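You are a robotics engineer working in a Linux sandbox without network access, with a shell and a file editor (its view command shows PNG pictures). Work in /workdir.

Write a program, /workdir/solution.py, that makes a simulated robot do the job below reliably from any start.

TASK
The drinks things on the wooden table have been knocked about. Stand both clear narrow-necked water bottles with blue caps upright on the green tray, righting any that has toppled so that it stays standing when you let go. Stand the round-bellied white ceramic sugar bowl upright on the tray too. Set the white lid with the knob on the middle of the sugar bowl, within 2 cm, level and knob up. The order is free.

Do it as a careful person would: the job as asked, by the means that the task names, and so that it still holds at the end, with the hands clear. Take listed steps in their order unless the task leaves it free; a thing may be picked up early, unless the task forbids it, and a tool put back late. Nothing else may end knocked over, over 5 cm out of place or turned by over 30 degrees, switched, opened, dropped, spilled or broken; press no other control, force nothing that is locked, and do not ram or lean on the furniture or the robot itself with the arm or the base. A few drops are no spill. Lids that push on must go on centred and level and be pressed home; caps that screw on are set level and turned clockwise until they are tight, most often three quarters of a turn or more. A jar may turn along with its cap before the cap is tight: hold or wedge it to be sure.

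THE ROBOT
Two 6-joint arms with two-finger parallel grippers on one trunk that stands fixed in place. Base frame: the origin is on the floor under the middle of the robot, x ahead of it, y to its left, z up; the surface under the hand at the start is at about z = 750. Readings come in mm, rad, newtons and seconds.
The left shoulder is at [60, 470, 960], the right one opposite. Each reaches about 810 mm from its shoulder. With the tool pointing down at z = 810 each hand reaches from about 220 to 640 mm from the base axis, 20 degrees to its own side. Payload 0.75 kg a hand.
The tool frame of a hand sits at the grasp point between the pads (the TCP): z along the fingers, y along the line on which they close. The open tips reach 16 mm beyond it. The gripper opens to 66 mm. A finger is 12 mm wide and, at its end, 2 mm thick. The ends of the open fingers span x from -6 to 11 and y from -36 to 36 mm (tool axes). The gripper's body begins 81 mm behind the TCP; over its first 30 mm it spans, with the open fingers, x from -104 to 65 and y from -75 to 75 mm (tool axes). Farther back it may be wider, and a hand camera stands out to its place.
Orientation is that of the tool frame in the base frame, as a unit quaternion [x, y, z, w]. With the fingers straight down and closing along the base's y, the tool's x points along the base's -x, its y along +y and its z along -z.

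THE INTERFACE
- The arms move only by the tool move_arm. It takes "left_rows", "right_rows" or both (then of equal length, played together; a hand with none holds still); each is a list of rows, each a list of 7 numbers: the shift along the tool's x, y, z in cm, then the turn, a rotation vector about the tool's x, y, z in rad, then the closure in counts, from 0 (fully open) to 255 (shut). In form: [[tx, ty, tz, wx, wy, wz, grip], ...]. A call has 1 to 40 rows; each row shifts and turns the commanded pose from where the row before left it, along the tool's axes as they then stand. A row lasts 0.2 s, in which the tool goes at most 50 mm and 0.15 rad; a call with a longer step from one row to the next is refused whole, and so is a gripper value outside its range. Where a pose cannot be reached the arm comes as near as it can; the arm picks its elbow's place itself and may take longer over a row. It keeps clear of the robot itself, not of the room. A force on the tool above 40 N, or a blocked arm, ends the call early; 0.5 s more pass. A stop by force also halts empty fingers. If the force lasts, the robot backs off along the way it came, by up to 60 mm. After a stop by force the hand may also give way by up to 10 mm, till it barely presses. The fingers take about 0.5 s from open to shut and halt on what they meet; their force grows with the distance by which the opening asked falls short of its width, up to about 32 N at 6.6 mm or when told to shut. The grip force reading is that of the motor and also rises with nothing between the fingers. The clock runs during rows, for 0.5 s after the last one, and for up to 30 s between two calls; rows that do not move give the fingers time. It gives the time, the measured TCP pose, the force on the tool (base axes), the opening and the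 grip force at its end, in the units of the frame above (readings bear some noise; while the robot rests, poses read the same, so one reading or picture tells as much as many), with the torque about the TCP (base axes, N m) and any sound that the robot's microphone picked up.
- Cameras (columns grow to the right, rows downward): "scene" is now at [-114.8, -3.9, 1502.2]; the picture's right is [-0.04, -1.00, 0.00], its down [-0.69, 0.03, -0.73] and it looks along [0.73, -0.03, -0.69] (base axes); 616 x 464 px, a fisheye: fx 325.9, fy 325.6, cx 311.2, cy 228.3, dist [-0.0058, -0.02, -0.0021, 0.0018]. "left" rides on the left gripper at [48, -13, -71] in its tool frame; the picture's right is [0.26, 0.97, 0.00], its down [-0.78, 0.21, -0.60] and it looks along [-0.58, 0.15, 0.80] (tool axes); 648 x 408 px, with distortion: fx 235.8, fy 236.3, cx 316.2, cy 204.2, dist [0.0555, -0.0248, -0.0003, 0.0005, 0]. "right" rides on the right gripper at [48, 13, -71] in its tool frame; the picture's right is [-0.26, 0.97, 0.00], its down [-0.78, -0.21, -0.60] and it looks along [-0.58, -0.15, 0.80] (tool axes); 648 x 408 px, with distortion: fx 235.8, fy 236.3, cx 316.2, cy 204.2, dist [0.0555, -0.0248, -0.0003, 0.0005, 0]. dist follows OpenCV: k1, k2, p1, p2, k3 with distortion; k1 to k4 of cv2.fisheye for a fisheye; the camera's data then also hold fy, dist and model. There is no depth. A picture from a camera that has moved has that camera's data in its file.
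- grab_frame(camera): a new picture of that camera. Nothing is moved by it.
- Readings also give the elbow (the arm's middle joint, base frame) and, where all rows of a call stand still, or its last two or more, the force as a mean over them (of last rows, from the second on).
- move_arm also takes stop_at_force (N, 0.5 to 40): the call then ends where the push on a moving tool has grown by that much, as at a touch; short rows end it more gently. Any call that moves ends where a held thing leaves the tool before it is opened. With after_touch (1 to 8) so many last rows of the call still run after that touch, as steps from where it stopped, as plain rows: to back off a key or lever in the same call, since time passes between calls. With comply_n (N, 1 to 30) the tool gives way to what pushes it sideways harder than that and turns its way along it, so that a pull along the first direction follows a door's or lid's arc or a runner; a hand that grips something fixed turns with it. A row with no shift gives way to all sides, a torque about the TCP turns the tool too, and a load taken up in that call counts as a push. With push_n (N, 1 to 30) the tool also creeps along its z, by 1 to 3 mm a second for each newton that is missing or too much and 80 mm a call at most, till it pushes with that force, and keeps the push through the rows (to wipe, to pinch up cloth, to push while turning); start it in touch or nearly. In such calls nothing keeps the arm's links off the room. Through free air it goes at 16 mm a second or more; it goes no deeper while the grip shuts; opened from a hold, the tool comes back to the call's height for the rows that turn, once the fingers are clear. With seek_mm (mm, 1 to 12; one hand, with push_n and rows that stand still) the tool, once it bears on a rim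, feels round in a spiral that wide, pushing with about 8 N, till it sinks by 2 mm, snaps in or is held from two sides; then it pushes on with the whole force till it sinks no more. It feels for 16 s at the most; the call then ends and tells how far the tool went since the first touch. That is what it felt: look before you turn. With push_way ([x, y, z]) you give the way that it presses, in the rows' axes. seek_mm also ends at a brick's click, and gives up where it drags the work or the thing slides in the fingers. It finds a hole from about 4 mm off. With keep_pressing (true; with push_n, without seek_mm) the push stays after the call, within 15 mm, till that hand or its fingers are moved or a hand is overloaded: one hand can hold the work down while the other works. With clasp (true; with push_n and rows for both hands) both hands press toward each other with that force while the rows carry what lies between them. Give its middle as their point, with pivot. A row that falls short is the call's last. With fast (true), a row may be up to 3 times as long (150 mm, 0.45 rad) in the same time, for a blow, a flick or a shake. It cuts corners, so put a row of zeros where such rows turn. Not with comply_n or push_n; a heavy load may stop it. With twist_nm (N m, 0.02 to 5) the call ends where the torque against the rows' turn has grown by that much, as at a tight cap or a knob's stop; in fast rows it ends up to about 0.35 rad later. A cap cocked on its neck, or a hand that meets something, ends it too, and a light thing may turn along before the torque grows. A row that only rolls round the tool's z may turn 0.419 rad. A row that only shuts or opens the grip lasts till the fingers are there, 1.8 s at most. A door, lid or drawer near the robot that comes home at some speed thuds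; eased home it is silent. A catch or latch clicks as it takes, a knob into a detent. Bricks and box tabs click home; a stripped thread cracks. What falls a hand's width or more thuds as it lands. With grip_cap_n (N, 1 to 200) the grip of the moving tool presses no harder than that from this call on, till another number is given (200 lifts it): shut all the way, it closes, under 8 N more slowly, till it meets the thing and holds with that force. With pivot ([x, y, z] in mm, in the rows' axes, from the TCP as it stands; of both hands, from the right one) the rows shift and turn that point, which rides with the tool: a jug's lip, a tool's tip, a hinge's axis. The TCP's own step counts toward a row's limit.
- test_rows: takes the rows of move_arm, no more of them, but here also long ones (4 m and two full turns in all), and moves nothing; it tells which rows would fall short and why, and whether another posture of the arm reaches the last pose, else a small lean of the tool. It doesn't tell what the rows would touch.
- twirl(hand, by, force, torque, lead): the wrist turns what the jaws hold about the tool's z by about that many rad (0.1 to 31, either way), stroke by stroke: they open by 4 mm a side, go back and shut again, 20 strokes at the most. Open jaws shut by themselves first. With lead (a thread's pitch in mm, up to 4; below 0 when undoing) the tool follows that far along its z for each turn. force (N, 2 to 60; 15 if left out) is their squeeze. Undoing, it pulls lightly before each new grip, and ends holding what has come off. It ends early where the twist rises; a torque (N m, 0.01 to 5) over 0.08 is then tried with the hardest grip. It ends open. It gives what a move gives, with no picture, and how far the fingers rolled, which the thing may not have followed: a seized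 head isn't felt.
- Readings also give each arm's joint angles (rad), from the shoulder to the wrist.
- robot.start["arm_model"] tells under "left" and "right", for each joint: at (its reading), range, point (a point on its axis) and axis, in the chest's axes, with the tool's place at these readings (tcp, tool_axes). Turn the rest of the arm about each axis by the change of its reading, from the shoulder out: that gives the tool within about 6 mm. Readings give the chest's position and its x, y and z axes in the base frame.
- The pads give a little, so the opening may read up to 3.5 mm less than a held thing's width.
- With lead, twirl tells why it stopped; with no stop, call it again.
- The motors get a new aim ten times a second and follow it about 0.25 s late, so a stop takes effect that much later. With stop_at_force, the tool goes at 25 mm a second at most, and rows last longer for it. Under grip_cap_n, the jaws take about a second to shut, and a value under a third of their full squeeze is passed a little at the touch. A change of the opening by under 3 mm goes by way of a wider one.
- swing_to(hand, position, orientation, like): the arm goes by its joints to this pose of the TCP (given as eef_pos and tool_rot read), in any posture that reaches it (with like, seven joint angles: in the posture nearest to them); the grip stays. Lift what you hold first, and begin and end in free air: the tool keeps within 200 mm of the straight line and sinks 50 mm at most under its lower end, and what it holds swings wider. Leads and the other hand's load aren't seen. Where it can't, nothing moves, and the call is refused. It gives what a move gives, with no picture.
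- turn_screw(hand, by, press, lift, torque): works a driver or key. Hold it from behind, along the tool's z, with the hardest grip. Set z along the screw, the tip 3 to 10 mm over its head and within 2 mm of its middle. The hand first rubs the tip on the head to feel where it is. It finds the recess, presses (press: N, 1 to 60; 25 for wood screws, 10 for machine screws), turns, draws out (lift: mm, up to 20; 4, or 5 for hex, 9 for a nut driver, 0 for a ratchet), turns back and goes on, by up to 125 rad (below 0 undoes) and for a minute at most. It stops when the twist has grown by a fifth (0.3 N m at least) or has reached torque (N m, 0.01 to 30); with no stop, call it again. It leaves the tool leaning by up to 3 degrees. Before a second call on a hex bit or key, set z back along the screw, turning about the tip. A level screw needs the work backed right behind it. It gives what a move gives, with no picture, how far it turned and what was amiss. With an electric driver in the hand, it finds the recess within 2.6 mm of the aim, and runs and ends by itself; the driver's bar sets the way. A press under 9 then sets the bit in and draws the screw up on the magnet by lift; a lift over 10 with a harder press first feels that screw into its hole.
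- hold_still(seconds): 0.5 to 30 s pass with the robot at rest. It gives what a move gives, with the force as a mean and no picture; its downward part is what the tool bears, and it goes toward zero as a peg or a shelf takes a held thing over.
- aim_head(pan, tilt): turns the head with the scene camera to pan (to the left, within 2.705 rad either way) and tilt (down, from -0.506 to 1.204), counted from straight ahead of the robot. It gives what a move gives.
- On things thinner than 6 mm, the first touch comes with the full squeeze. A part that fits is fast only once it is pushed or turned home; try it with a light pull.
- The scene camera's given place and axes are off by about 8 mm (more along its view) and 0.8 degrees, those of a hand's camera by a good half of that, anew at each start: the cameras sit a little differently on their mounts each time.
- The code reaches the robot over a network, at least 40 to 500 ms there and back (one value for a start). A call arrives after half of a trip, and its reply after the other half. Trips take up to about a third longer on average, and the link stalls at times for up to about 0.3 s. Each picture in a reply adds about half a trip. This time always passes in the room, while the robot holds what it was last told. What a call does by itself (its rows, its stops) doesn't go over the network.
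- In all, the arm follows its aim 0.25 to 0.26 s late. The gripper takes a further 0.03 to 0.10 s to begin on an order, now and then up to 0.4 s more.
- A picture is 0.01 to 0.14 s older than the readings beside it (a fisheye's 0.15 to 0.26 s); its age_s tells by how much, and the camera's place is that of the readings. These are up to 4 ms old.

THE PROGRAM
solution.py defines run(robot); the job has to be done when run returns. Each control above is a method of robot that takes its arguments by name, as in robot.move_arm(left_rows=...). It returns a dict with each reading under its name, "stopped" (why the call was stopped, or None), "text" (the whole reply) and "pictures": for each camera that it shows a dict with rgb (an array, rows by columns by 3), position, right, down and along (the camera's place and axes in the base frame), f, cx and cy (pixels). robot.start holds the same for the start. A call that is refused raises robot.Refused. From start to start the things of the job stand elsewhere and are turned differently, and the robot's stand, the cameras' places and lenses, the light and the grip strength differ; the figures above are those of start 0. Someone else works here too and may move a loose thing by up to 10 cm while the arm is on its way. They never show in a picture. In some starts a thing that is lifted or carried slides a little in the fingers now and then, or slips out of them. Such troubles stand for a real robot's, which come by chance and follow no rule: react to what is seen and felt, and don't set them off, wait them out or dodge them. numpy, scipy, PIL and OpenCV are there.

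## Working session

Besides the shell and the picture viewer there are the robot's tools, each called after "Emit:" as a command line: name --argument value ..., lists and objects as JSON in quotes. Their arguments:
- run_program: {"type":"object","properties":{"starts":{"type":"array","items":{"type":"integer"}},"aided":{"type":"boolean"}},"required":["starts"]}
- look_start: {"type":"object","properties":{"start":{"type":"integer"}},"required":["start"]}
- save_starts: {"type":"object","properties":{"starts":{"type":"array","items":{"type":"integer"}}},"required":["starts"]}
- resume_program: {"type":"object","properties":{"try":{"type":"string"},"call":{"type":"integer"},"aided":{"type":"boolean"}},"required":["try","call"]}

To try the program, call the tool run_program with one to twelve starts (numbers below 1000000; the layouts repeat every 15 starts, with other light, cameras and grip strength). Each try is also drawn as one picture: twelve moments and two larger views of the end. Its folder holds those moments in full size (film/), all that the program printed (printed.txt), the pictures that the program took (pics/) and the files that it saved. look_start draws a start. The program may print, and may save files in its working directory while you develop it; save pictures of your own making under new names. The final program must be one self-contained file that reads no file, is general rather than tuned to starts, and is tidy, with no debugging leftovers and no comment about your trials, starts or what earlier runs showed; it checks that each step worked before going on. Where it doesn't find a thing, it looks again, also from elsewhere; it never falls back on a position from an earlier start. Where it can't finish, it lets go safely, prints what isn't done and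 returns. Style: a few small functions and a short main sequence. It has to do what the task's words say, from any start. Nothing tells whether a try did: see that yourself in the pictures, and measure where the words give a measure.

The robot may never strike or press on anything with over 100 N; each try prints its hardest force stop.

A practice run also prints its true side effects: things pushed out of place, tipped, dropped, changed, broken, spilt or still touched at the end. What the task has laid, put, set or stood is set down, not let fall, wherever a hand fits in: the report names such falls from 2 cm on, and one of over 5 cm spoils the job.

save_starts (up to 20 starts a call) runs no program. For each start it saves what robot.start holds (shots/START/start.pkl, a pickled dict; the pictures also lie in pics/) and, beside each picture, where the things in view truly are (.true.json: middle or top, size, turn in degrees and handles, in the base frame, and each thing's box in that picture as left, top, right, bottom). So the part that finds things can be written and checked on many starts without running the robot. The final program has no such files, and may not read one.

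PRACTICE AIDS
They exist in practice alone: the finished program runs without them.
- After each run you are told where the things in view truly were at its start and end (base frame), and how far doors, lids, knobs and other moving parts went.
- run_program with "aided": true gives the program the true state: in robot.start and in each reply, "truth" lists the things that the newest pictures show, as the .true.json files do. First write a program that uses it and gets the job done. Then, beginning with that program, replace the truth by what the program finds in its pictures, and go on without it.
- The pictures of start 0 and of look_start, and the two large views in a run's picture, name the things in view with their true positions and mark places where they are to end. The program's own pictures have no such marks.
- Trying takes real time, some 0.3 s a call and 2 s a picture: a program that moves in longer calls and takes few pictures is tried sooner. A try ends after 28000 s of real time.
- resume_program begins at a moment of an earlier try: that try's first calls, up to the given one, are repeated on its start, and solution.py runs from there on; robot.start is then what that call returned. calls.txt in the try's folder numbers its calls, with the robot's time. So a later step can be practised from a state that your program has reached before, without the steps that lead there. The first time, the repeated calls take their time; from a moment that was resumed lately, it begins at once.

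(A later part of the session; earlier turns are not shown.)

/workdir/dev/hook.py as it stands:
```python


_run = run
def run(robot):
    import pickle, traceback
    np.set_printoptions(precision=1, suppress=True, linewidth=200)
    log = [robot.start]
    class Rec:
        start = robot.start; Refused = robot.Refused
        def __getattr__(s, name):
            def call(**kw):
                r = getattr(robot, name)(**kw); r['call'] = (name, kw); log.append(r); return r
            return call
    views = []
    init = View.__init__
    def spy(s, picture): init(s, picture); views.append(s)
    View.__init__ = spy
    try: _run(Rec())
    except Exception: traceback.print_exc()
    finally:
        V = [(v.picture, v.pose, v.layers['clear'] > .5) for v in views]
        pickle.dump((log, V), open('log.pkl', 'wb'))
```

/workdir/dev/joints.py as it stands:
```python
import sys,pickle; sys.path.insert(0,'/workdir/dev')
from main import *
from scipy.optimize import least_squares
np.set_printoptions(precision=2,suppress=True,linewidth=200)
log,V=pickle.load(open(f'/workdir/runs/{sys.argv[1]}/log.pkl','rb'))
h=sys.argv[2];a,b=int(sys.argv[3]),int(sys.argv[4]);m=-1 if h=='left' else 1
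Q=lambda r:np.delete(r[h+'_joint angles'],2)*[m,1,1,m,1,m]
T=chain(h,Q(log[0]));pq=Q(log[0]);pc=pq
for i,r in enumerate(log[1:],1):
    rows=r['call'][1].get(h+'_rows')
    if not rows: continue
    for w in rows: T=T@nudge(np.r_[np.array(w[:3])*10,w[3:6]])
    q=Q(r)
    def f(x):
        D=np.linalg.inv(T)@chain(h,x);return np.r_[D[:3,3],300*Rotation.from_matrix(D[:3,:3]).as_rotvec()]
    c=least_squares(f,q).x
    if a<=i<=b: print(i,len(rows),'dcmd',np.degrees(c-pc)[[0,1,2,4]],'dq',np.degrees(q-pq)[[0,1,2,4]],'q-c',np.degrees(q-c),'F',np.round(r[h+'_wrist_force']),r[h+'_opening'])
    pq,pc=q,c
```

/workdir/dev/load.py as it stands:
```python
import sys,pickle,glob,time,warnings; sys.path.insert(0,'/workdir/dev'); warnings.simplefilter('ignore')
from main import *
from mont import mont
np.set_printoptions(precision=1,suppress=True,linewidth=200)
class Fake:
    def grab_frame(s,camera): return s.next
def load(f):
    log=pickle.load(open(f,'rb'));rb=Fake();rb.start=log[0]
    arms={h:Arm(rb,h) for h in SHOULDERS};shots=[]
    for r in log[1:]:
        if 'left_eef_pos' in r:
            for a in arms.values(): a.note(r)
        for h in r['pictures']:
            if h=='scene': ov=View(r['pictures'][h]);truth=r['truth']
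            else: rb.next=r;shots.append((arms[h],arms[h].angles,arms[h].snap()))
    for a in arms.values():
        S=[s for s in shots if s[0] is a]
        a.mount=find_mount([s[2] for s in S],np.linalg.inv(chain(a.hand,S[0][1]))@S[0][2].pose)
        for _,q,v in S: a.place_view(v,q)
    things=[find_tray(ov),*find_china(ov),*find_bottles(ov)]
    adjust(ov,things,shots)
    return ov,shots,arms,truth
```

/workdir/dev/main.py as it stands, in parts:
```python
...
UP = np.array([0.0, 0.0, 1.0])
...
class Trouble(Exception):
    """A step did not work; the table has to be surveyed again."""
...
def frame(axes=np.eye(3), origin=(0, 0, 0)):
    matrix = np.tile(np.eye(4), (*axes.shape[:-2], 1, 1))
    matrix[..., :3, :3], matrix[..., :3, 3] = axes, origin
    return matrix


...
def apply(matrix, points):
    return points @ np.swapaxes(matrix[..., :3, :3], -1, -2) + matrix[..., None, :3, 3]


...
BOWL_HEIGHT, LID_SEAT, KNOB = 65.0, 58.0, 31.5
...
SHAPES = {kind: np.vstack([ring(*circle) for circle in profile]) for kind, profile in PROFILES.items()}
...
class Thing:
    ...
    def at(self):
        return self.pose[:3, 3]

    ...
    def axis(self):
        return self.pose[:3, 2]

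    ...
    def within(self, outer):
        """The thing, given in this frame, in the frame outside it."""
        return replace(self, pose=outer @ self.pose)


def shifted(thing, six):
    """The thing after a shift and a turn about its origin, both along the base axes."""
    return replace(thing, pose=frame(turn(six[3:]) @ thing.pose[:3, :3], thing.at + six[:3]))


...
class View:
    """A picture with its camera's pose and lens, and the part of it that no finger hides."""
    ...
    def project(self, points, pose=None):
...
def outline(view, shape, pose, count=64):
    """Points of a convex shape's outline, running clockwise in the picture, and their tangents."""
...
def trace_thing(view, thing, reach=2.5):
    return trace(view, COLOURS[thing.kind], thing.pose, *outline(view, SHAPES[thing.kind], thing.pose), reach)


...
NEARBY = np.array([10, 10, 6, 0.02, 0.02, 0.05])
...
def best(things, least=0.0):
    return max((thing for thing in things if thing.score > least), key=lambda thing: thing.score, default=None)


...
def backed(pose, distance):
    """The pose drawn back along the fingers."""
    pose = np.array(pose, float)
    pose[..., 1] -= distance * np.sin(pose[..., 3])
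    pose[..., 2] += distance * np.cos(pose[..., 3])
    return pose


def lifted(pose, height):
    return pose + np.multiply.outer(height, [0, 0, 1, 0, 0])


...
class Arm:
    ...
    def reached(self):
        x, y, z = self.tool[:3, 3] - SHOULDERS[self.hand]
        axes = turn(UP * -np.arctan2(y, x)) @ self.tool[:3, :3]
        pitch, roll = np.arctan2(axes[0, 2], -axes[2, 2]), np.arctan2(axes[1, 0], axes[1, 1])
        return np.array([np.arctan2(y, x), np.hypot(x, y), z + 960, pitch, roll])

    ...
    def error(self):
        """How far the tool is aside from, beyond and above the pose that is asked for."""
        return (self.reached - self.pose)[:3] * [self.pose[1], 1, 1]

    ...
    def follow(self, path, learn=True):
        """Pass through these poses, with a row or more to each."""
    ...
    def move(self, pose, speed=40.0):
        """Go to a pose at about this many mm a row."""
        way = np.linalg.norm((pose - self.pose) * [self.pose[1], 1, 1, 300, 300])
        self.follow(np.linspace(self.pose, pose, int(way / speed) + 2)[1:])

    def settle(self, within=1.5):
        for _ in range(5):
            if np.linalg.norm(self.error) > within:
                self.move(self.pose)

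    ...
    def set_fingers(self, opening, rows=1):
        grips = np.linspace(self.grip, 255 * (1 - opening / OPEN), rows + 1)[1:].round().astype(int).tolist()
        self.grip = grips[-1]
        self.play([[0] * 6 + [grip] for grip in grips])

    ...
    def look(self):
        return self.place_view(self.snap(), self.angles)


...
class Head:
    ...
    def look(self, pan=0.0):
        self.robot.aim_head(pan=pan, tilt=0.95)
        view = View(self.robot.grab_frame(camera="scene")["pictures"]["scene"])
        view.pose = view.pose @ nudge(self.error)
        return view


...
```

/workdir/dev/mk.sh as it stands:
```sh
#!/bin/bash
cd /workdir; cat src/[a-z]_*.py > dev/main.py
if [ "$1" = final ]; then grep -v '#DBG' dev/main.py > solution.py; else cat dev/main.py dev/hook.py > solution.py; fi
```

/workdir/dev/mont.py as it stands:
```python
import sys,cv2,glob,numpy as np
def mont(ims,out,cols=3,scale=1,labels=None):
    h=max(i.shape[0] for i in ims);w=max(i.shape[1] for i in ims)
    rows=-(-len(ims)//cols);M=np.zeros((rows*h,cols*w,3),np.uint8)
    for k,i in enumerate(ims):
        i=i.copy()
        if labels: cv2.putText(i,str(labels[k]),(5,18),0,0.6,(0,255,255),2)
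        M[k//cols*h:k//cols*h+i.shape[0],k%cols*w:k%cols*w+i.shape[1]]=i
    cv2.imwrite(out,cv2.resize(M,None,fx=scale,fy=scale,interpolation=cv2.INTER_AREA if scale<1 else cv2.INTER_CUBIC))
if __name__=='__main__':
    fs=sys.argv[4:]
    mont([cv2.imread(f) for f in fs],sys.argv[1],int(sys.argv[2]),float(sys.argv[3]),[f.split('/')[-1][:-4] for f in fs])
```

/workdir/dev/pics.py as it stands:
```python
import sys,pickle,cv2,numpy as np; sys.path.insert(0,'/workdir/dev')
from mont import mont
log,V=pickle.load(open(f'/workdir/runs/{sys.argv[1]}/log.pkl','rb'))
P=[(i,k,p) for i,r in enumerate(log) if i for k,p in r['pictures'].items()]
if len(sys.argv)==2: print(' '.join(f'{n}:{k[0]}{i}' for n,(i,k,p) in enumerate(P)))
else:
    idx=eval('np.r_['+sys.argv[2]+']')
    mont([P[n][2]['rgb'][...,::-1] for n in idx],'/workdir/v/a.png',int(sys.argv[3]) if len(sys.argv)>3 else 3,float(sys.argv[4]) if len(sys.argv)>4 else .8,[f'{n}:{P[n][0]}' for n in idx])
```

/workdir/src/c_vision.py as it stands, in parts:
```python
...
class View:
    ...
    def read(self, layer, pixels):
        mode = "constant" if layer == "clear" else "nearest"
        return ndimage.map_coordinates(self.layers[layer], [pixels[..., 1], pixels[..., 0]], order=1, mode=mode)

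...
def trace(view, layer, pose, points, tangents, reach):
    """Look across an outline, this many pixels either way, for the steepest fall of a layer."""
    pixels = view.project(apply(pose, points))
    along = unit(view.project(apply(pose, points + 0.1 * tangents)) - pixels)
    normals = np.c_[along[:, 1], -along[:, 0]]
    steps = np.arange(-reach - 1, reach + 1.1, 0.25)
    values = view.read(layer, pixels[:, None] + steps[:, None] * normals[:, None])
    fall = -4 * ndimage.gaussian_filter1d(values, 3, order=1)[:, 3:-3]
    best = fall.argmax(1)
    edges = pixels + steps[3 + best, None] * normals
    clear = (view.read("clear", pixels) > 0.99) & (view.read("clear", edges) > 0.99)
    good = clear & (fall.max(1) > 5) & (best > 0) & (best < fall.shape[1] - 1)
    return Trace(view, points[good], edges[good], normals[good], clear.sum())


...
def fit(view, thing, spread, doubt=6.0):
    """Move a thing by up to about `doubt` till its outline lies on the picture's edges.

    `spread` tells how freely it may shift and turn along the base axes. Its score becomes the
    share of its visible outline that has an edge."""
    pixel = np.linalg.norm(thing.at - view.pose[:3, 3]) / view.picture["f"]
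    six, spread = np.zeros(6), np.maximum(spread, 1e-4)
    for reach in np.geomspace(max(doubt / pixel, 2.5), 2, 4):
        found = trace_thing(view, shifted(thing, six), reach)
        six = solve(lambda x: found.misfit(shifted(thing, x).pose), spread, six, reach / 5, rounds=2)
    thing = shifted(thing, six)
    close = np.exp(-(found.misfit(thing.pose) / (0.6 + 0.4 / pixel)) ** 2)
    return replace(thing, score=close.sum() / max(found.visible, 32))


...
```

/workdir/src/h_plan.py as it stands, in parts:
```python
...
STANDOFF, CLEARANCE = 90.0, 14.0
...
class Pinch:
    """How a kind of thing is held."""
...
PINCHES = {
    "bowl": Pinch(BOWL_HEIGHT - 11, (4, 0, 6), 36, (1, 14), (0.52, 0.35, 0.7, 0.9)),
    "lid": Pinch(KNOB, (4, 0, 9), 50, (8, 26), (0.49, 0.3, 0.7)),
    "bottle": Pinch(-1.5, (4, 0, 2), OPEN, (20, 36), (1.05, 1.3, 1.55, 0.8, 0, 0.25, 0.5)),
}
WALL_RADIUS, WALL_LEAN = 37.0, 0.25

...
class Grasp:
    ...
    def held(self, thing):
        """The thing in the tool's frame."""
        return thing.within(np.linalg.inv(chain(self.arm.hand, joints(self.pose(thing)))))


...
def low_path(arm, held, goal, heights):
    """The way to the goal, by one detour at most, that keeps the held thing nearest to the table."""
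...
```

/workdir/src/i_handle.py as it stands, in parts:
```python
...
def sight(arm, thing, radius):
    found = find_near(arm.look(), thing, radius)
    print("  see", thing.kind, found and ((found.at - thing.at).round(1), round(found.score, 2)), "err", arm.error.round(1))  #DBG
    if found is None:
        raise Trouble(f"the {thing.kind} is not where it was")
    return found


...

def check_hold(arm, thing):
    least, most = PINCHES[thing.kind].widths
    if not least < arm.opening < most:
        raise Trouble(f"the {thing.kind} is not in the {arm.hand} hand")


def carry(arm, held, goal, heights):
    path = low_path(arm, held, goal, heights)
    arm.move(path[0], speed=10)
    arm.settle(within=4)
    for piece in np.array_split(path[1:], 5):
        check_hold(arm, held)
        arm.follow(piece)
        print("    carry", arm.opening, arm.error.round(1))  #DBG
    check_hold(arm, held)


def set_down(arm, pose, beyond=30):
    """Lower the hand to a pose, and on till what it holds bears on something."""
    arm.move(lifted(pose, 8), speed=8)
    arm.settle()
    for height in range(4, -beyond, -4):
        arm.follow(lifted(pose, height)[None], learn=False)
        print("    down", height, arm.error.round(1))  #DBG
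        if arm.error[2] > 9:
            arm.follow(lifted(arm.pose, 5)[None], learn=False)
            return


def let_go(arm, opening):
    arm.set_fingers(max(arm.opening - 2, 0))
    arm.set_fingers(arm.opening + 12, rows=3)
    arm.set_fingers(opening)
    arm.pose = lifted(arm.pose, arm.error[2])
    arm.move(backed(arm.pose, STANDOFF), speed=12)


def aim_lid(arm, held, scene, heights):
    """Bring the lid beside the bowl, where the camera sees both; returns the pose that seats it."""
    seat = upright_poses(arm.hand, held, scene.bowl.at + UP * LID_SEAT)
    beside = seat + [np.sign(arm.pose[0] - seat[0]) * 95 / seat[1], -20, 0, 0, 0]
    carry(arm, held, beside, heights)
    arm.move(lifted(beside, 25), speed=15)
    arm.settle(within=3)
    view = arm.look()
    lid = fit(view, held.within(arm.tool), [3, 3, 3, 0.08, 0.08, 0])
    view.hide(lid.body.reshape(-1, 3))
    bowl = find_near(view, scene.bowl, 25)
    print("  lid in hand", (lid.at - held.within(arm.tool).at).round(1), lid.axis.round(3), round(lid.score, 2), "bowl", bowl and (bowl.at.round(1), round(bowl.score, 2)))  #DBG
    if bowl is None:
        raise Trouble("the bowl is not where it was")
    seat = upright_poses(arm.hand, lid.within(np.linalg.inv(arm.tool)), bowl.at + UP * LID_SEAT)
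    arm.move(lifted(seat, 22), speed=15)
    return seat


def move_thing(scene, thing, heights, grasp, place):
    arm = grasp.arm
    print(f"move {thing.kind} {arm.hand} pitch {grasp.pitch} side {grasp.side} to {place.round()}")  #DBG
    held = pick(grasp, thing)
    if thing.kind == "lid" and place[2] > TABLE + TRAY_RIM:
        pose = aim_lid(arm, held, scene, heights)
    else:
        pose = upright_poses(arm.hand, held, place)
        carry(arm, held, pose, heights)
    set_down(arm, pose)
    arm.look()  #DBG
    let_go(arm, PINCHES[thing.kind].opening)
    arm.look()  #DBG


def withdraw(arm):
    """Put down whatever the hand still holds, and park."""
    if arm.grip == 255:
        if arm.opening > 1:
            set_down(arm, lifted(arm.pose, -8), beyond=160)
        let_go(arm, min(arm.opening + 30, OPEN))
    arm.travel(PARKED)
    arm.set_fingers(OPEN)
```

View /workdir/v/a.png

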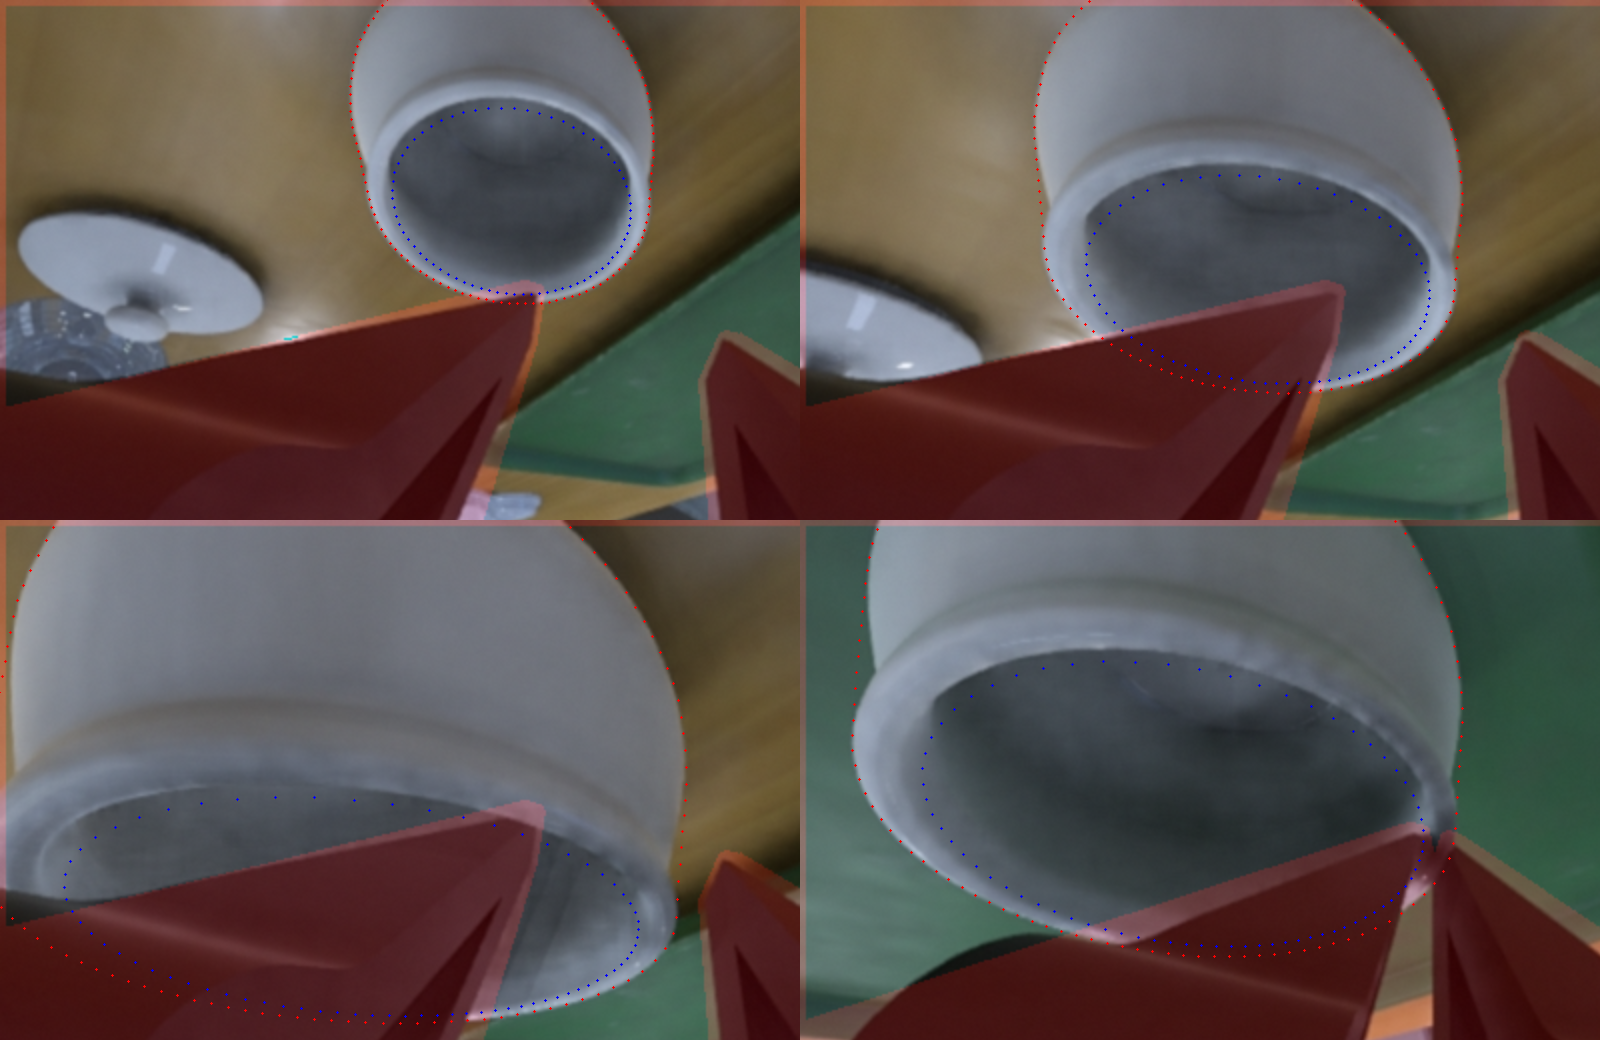

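```bash
cd /workdir && python - <<'E'
s=open('src/c_vision.py').read()
s=s.replace('(0.6 + 0.4 / pixel)','np.hypot(0.7, 1.1 / pixel)').replace('(fall.max(1) > 5)','(fall.max(1) > 3.5)')
open('src/c_vision.py','w').write(s)
s=open('src/h_plan.py').read()
s=s.replace('Pinch(BOWL_HEIGHT - 11, (4, 0, 6)','Pinch(BOWL_HEIGHT - 14, (4, 0, 4)').replace('WALL_RADIUS, WALL_LEAN = 37.0, 0.25','WALL_RADIUS, WALL_LEAN = 38.5, 0.22')
open('src/h_plan.py','w').write(s)
s=open('src/i_handle.py').read()
a=s.index('def check_hold');b=s.index('def aim_lid')
s=s[:a]+'''def check_hold(arm, thing):
    least, most = PINCHES[thing.kind].widths
    if not least < arm.opening < most:
        raise Trouble(f"the {thing.kind} is not in the {arm.hand} hand")


def in_hand(arm, held):
    """The held thing as it lies in the fingers now."""
    check_hold(arm, held)
    view, thing = arm.look(), held.within(arm.tool)
    found = best([fit(view, shifted(thing, np.r_[UP * -drop, 0, 0, 0]), [4, 4, 4, 0.06, 0.06, 0.06], 5) for drop in (0, 6, 12)], 0.5)
    print("    in hand", arm.opening, arm.error.round(1), found and f"{found.at - thing.at} {57 * (found.axis - thing.axis)} {found.score:.2f}")  #DBG
    return found.within(np.linalg.inv(arm.tool)) if found else held


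def carry(arm, held, goal, heights):
    path = low_path(arm, held, goal, heights)
    arm.move(path[0], speed=10)
    arm.settle(within=4)
    in_hand(arm, held)
    for piece in np.array_split(path[1:], 5):
        arm.follow(piece)
        in_hand(arm, held)


def set_down(arm, beyond):
    """Lower the hand till what it holds bears on something, and take the pressure off."""
    start, lags = arm.pose, [arm.error[2]]
    for drop in range(4, beyond, 4):
        arm.follow(lifted(start, -drop)[None], learn=False)
        lags.append(arm.error[2])
        if len(lags) > 4 and lags[-1] - lags[-4] > 9:
            break
    print("    down", np.array(lags), "at", arm.reached[2] - start[2], arm.error)  #DBG
    arm.follow(arm.reached[None], learn=False)


def let_go(arm, opening):
    arm.set_fingers(max(arm.opening - 2, 0))
    arm.set_fingers(arm.opening + 12, rows=3)
    arm.set_fingers(opening)
    print("    released", arm.error)  #DBG
    arm.move(backed(lifted(arm.pose, 3), STANDOFF), speed=12)


'''+s[b:]
s=s.replace('''    set_down(arm, pose)
''','''    arm.move(lifted(pose, 14), speed=10)
    arm.settle()
    set_down(arm, 60)
''').replace('set_down(arm, lifted(arm.pose, -8), beyond=160)','set_down(arm, 160)')
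s=s.replace('found and ((found.at - thing.at).round(1), round(found.score, 2))','found and f"{found.at - thing.at} {found.score:.2f}"')
s=s.replace('bowl and (bowl.at.round(1), round(bowl.score, 2))','bowl and f"{bowl.at} {bowl.score:.2f}"').replace('lid.axis.round(3)','lid.axis * 57')
open('src/i_handle.py','w').write(s)
s=open('dev/hook.py').read()
s=s.replace("    try: _run","    import sys; real = sys.stdout; sys.stdout = open('out.txt', 'w')\n    try: _run").replace("traceback.print_exc()","traceback.print_exc(file=sys.stdout)")
s=s.replace("    finally:\n","    finally:\n        sys.stdout.close(); sys.stdout = real\n        T = open('out.txt').read().splitlines(); print('moves', [l.split()[1][:4] + l.split()[2][0] for l in T if l.startswith('move')], *[l[:90] for l in T if l[:1].isupper()], sep='|')\n")
open('dev/hook.py','w').write(s)
E
dev/mk.sh
```

```text
(no output)
```

Emit:
run_program --starts '[0]'

```text
start 0: the program ran to its end; ended at 580 s after 289 calls; force stops 1, the hardest at 40 N; side effects: none; picture: runs/007_start0/film.png
truly, at the start (base frame, mm): water bottle middle [340.0, -50.0, 782.0], turned 1.0 degrees; canteen tray top [702.0, 209.0, 754.0], turned 96.0 degrees; water bottle middle [314.0, -265.0, 856.0], turned 145.0 degrees; sugar bowl middle [409.0, 275.0, 782.0], turned -71.0 degrees; sugar bowl lid middle [351.0, 98.0, 768.0], turned -90.0 degrees; lid middle [314.0, -265.0, 960.0], turned 145.0 degrees; lid middle [343.0, -153.0, 782.0], turned 1.0 degrees; cup lid middle [478.0, -190.0, 765.0], turned -68.0 degrees; cup lid middle [478.0, -190.0, 759.0], turned 75.0 degrees; cup lid middle [481.0, -252.0, 782.0], turned -161.0 degrees; cup lid middle [567.0, -216.0, 771.0], turned -166.0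 degrees; cup lid middle [478.0, -285.0, 759.0], turned 123.0 degrees; cup lid middle [609.0, -133.0, 765.0], turned -143.0 degrees; cup lid middle [609.0, -133.0, 759.0], turned 141.0 degrees; paper cup middle [270.0, 540.0, 805.0], turned -110.0 degrees; cup lid middle [582.0, -274.0, 799.0], turned -157.0 degrees
truly, at the end (base frame, mm): water bottle middle [340.0, -50.0, 782.0], turned 1.0 degrees; canteen tray top [702.0, 209.0, 754.0], turned 96.0 degrees; water bottle middle [309.0, -267.0, 856.0], turned 146.0 degrees; sugar bowl middle [620.0, 320.0, 786.0], turned -60.0 degrees; sugar bowl lid middle [621.0, 320.0, 830.0], turned -61.0 degrees; lid middle [309.0, -267.0, 960.0], turned 146.0 degrees; paper cup middle [270.0, 540.0, 805.0], turned -110.0 degrees; small basket lid middle [500.0, 746.0, 1036.0], turned -88.0 degrees; small lidded basket middle [500.0, 746.0, 992.0], turned -88.0 degrees; medium basket lid middle [500.0, 738.0, 948.0], turned -94.0 degrees; paper cup middle [250.0, 700.0, 805.0], turned -90.0 degrees; cup lid middle [478.0, -485.0, 765.0], turned -110.0 degrees; cup lid middle [478.0, -485.0, 759.0], turned -83.0 degrees; cup lid middle [507.0, -578.0, 782.0], turned -75.0 degrees; medium lidded basket middle [500.0, 738.0, 898.0], turned -94.0 degrees; cup lid middle [560.0, -510.0, 801.0], turned -154.0 degrees
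truly, parts that move: near box clip turns from 0 (shut) to 100 (open) degrees: -0 at the start, -0 to -0 on the way, -0 at the end
moves|['bowll', 'bowll', 'bowll', 'bowll', 'bowll', 'lidl', 'bottl']|Trouble: the bowl is not where it was|Trouble: the bowl is not where it was|Trouble: the bowl is not where it was|Trouble: the bowl is not where it was|Trouble: the left arm stopped short: stopped in row 3 (left hand): the force on the tool p
```

```bash
cd /workdir && cat runs/007_start0/out.txt | head -100; python dev/pics.py 007_start0
```

```text
calib [[-1.6, -0.5, 1.5, 3.6, -3.3, 4.1], [1.0, -0.9, 1.4, -0.1, -3.4, 1.8]] [96, 97, 98, 98, 100, 95, 98]
survey tray[702, 208, 750]0.82 bowl[412, 273, 750]0.93 lid[354, 97, 750]0.95 bottle[316, -264, 959]0.98 bottle[346, -153, 782]0.89
move bowl left pitch 0.52 side 1 to [620. 320. 754.]
  see bowl [-2.2  3.7 -1.9] 0.89 err [-0.5  1.  -0.5]
  see bowl [ 0.5 -0.2  0.2] 0.79 err [ 0.6 -0.4 -1. ]
  see bowl None err [ 0.6 -0.5  0.8]
Trouble: the bowl is not where it was
survey tray[702, 208, 750]0.83 bowl[412, 273, 750]0.93 lid[354, 97, 750]0.95 bottle[316, -264, 959]0.98 bottle[346, -153, 782]0.90
move bowl left pitch 0.52 side 1 to [620. 320. 754.]
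  see bowl [-2.7  4.3 -2. ] 0.89 err [ 0.7 -0.4 -2.9]
  see bowl [ 0.8 -0.9  0.9] 0.79 err [0.6 0.9 0.1]
  see bowl None err [-0.5  0.7 -0.9]
Trouble: the bowl is not where it was
survey tray[702, 208, 750]0.82 bowl[412, 273, 750]0.93 lid[354, 97, 750]0.95 bottle[316, -264, 959]0.98 bottle[346, -153, 782]0.90
move bowl left pitch 0.52 side 1 to [620. 320. 754.]
  see bowl [-2.4  3.7 -1.6] 0.89 err [-0.2 -0.3 -0.8]
  see bowl [ 0.1  0.2 -0.1] 0.79 err [-0.2  0.1 -0.3]
  see bowl None err [ 1.3 -0.3  0.5]
Trouble: the bowl is not where it was
survey tray[703, 208, 750]0.82 bowl[412, 273, 750]0.93 lid[354, 97, 750]0.95 bottle[316, -264, 959]0.98 bottle[346, -153, 782]0.91
move bowl left pitch 0.52 side 1 to [620. 320. 754.]
  see bowl [-2.   4.1 -1.7] 0.90 err [ 0.6 -0.2 -0. ]
  see bowl [ 0.2 -0.9  0.6] 0.78 err [ 0.7 -1.1 -1. ]
  see bowl None err [-0.1  0.4 -0.5]
Trouble: the bowl is not where it was
survey tray[702, 208, 750]0.82 bowl[412, 273, 750]0.93 lid[354, 97, 750]0.95 bottle[316, -264, 959]0.98 bottle[346, -153, 782]0.90
move bowl left pitch 0.52 side 1 to [620. 320. 754.]
  see bowl [-2.6  3.8 -1.6] 0.89 err [-0.5 -0.2 -0.9]
  see bowl [ 0.4 -0.2 -0.2] 0.82 err [ 0.6 -1.3 -0.5]
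  see bowl [ 0.7 -0.6  0.3] 0.58 err [-0.3 -0.7 -0.9]
  gripped 5.3 err [ 0.7 -0.2 -0.8]
  path: lift 22.0 length 217.0 cost 43.0
    in hand 5.3 [-0.2 -0.6 -0.3] None
    in hand 5.3 [-1.3 -3.4 -2.1] None
    in hand 5.3 [1.5 1.3 0.9] None
    in hand 5.3 [ 0.1 -3.1 -3.5] None
    in hand 5.3 [-1.3  1.1  0.9] None
    in hand 5.3 [ 1.3 -1.8 -1.4] None
    down [ 0.7 -2.7 -4.  -5.  -0.9  2.9  7. ] at -17.024369350320967 [-0.3  1.3  7. ]
    released [-2.6 -1.3 -3.1]
survey tray[702, 210, 750]0.79 bowl[625, 322, 750]0.87 lid[354, 97, 750]0.95 bottle[316, -264, 959]0.98 bottle[346, -153, 782]0.90
move lid left pitch 0.49 side 0 to [625. 322. 808.]
  see lid [-3.9  4.1 -0.2] 0.99 err [-0.8  1.   0.2]
  see lid [ 0.3 -0.1  0.1] 0.96 err [-0.4 -0.9 -0.4]
  see lid [ 0.6 -0.3  0.3] 0.86 err [ 0.5  1.  -0.7]
  gripped 18.4 err [-0.1  0.2 -1. ]
  path: lift 22.0 length 267.0 cost 43.0
    in hand 18.4 [ 1.8 -0.6  0.6] [0.  0.3 1.4] [-0.7  0.6 -0. ] 0.91
    in hand 18.4 [-3.1 -1.8 -0.2] [-0.   0.3  1.5] [-0.8  0.6 -0. ] 0.91
    in hand 18.4 [-0.7  1.2  0.2] [-0.1  0.3  1.5] [-0.9  0.5 -0. ] 0.91
    in hand 18.4 [ 0.7 -2.6 -0. ] [-0.1  0.2  1.4] [-0.8  0.5 -0. ] 0.91
    in hand 18.4 [-0.3  1.6  3.2] [-0.2  0.2  1.3] [-0.7  0.3 -0. ] 0.91
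    in hand 18.3 [-2.1  0.2  0.5] [ 0.1 -0.  -2.5] [-1.2  0.6 -0. ] 0.91
  lid in hand [ 0.   0.  -2.6] [-0.4  0.5 57. ] 0.8 bowl [618.3 320.1 751. ] 0.86
    down [ 0.2 -1.  -0.2 -0.6  2.9  7.6 11.5] at -12.455094743314476 [-0.7  4.3 11.5]
    released [ 0.2  0.3 -2. ]
survey tray[702, 208, 750]0.80 bowl[629, 322, 750]0.79 lid[629, 322, 808]0.00 bottle[316, -264, 959]0.98 bottle[346, -153, 782]0.90
move bottle left pitch 1.55 side 0 to [700. 190. 754.]
  see bottle [-4.8  7.5 -1.6] 0.86 err [ 0.1 -0.  -1.3]
  see bottle [ 1.4 -4.3  1.5] 0.80 err [ 0.6 -0.1 -3.4]
  see bottle [ 0.5 -1.7  0.5] 0.80 err [-1.1  0.4  0.2]
  gripped 28.9 err [-1.   0.3 -1.2]
  path: lift 64.0 length 627.0 cost 148.0
    in hand 28.9 [-0.2  0.6 -4.7] [-0.   0.   0.8] [-0.1  1.8 -0. ] 0.91
Trouble: the left arm stopped short: stopped in row 3 (left hand): the force on the tool passed its limit at 40 N (the readings are from after the stop); the commanded pose is now the measured one
    down [ 0.   3.4  7.7 10.6 14.3] at -1.698622803245712 [-2.5  1.5 14.3]
    released [-0.8  1.7  3.4]
0:s7 1:l10 2:l14 3:l20 4:r26 5:r30 6:r36 7:s41 8:l47 9:l53 10:l60 11:s66 12:l76 13:l79 14:l82 15:s88 16:l97 17:l103 18:l108 19:s114 20:l122 21:l129 22:l134 23:s140 24:l149 25:l156 26:l160 27:l165 28:l167 29:l169 30:l171 31:l173 32:l175 33:l184 34:l189 35:s196 36:l202 37:l205 38:l210 39:l215 40:l217 41:l219 42:l221 43:l223 44:l225 45:l227 46:l237 47:l242 48:s249 49:l255 50:l262 51:l264 52:l273
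```

```bash
cd /workdir && python dev/joints.py 007_start0 left 251 282; cat >> dev/load.py <<'E'
def logview(run):
    log,V=pickle.load(open(f'/workdir/runs/{run}/log.pkl','rb'))
    P=[p for r in log[1:] for p in r['pictures'].values()]
    def view(n):
        pic,pose,clear=[v for v in V if v[0] is P[n]][0];v=View(pic);v.pose=pose;v.layers['clear']=clear.astype(np.float32);return v
    return log,view
def draw(v,things,scale=1,reach=None):
    im=v.picture['rgb'][...,::-1].copy();im[...,2][v.layers['clear']==0]+=40;im=cv2.resize(im,None,fx=scale,fy=scale)
    for t in things:
        for p in v.project(apply(t.pose,outline(v,SHAPES[t.kind],t.pose)[0])): cv2.circle(im,tuple(((p+.5)*scale-.5).round().astype(int)),1,(0,0,255),-1)
        if reach:
            for p in trace_thing(v,t,reach).pixels: cv2.circle(im,tuple(((p+.5)*scale-.5).round().astype(int)),1,(0,255,0),-1)
    return im
E
cat > dev/t_fit.py <<'E'
from load import *
log,view=logview('007_start0');ims=[]
for n,k,at in ((10,'bowl',[410.5,277,749]),(27,'bowl',[410.5,277,763]),(49,'bottle',[312,-258,959]),(50,'bottle',[312,-260,959]),(51,'bottle',[312,-262,959]),(52,'bottle',[312,-262,969])):
    v=view(n);t=fit(v,Thing(k,frame(origin=at)),NEARBY);f=trace_thing(v,t,2);print(t.at,t.score,f.visible,len(f.points))
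    ims.append(draw(v,[t],1,2))
mont(ims,'v/a.png',3,1)
E
python dev/t_fit.py
```

```text
251 40 dcmd [-41.7   26.74  -3.15 -69.09] dq [-42.17  26.07  -2.69 -68.7 ] q-c [-0.05 -0.64  1.    1.11 -0.16 -0.63] F [-9. 10. -4.] 65.5
252 38 dcmd [-29.14  33.48 -24.38 -40.94] dq [-29.05  33.92 -24.81 -40.16] q-c [ 0.05 -0.2   0.57 -0.78  0.62  1.55] F [-6. 18.  0.] 65.5
253 13 dcmd [  0.    11.62   7.52 -19.09] dq [  0.11  11.8    6.53 -19.42] q-c [ 0.16 -0.01 -0.42  0.65  0.28  0.19] F [-0. -4.  5.] 65.5
254 2 dcmd [ 0.23 -0.83  0.9   0.  ] dq [ 0.11  0.    0.92 -0.11] q-c [ 0.05  0.81 -0.41  0.3   0.17  0.7 ] F [ 4. -8.  2.] 65.5
256 10 dcmd [ -0.21   8.03 -15.24   8.11] dq [ -0.11   7.28 -14.61   8.02] q-c [0.15 0.06 0.22 0.13 0.08 0.73] F [-7. 20.  4.] 65.5
257 2 dcmd [ 0.   -0.    0.99 -1.26] dq [ 0.    0.11 -0.11 -0.11] q-c [ 0.15  0.17 -0.89  0.3   1.22  0.62] F [-2.  4.  6.] 65.5
258 2 dcmd [-0.   -0.83  0.47 -0.77] dq [ 0.    0.    0.92 -1.66] q-c [ 0.15  1.   -0.44  0.25  0.33  0.73] F [  5. -10.   1.] 65.5
259 2 dcmd [ 0.   -0.19 -1.11  1.14] dq [ 0.    0.   -0.29  0.86] q-c [0.15 1.19 0.38 0.02 0.05 1.02] F [-3. 12. -3.] 65.5
260 2 dcmd [-0.   -0.19  0.   -0.  ] dq [0.   0.   0.   0.23] q-c [ 0.15  1.38  0.38 -0.27  0.27  1.19] F [-1.  4. -3.] 65.5
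261 2 dcmd [-0.13 -0.19 -0.    0.  ] dq [-0.11  0.   -0.11  0.  ] q-c [ 0.16  1.56  0.26 -0.56  0.27  1.53] F [-3.  7. -4.] 65.5
263 13 dcmd [ -0.01  11.17 -20.21  10.25] dq [ -0.06   9.91 -20.51  10.08] q-c [ 0.11  0.31 -0.03  0.13  0.11  0.66] F [-11.  28.   3.] 65.5
265 2 dcmd [-0.01  0.34 -0.79  0.57] dq [ 0.    0.4  -0.92  0.4 ] q-c [ 0.12  0.37 -0.16 -0.67 -0.06  1.53] F [-10.  28.   3.] 65.5
266 1 dcmd [-0. -0.  0. -0.] dq [ 0.06  0.11 -0.06  0.23] q-c [ 0.17  0.49 -0.21  0.82  0.17  0.44] F [-11.  26.   3.] 28.9
267 3 dcmd [ 0.   -2.57 -0.19  1.51] dq [ 0.11 -0.23 -0.23  1.09] q-c [ 0.29  2.83 -0.25  0.93 -0.25  0.27] F [ 13. -28.  -8.] 28.9
268 2 dcmd [-0.   -1.15  0.41 -0.  ] dq [-0.11 -0.57  0.8   0.4 ] q-c [0.17 3.4  0.15 0.13 0.15 0.96] F [ 14. -31. -12.] 28.9
269 2 dcmd [-0.   -0.69 -0.19  0.  ] dq [ 0.   -0.11  0.11  0.  ] q-c [ 0.17  3.98  0.45 -0.9   0.15  1.93] F [ 13. -29. -14.] 28.9
270 2 dcmd [ 0.   -0.58 -0.7  -0.  ] dq [ 0.    0.   -0.8   0.69] q-c [0.17 4.55 0.36 0.42 0.83 0.27] F [  3.  -6. -14.] 28.9
271 2 dcmd [-0.   -0.58 -0.   -0.25] dq [-0.06 -0.11 -0.11  0.  ] q-c [ 0.12  5.02  0.24 -0.27  1.09  0.96] F [  8. -18. -18.] 28.9
272 2 dcmd [ 0.   -0.46  0.31 -0.76] dq [ 0.    0.   -0.11 -0.4 ] q-c [ 0.12  5.48 -0.18 -0.78  1.44  1.76] F [  5. -12. -17.] 28.9
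274 27 dcmd [  9.65 -22.56  29.59  -7.36] dq [ 0.06  0.    1.09 -0.29] q-c [ -9.48  28.04 -28.68   0.25   8.51   0.72] F [-10.  29.  -1.] 28.9
275 2 dcmd [-0.2   0.7   0.08 -0.83] dq [-0.17  0.4  -0.57  0.  ] q-c [ -9.44  27.74 -29.33  -0.98   9.34   2.32] F [-9. 26.  2.] 28.9
276 2 dcmd [-0.01  0.47  0.61 -0.48] dq [ 0.    0.23 -0.11 -0.69] q-c [ -9.43  27.5  -30.06  -1.26   9.13   2.62] F [-3. 10.  4.] 29.1
277 2 dcmd [-0.01  0.38  0.15 -0.53] dq [ 0.    0.17  0.11 -0.63] q-c [ -9.43  27.29 -30.09  -0.87   9.03   2.23] F [0. 0. 5.] 29.1
278 2 dcmd [-0.01  0.39  0.13 -0.52] dq [-0.11  0.23 -0.11 -0.52] q-c [ -9.53  27.14 -30.34  -0.87   9.03   2.36] F [-9. 23.  6.] 29.1
279 2 dcmd [-0.2  -0.64 -0.76 -0.09] dq [ 0.    0.29 -0.69  0.34] q-c [ -9.33  28.06 -30.26   0.15   9.47   1.12] F [-4. 15.  2.] 29.1
280 1 dcmd [ 0. -0.  0.  0.] dq [ 0.    0.11  0.   -0.11] q-c [ -9.33  28.18 -30.26  -0.59   9.35   1.64] F [-5. 16.  2.] 29.6
281 3 dcmd [-0.  0.  0. -0.] dq [-0.06  0.   -0.29 -0.23] q-c [ -9.39  28.18 -30.55  -0.08   9.12   0.84] F [-9. 20.  2.] 41.1
282 1 dcmd [ 0.  0. -0.  0.] dq [ 0.    0.    0.   -0.17] q-c [ -9.39  28.18 -30.55  -0.77   8.95   1.87] F [-5. 10.  3.] 59.0
[409.1 277.2 749.3] 0.5001847503251888 18 17
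[410.1 277.  764.3] 0.3374856494822533 13 11
[ 311.2 -256.4  958. ] 0.8433211328411402 64 60
[ 312.2 -259.9  959. ] 0.8374360207932855 64 61
[ 312.4 -260.8  958.1] 0.7887124334031329 64 54
[ 313.4 -263.5  970.7] 0.8861050507631946 33 31
```

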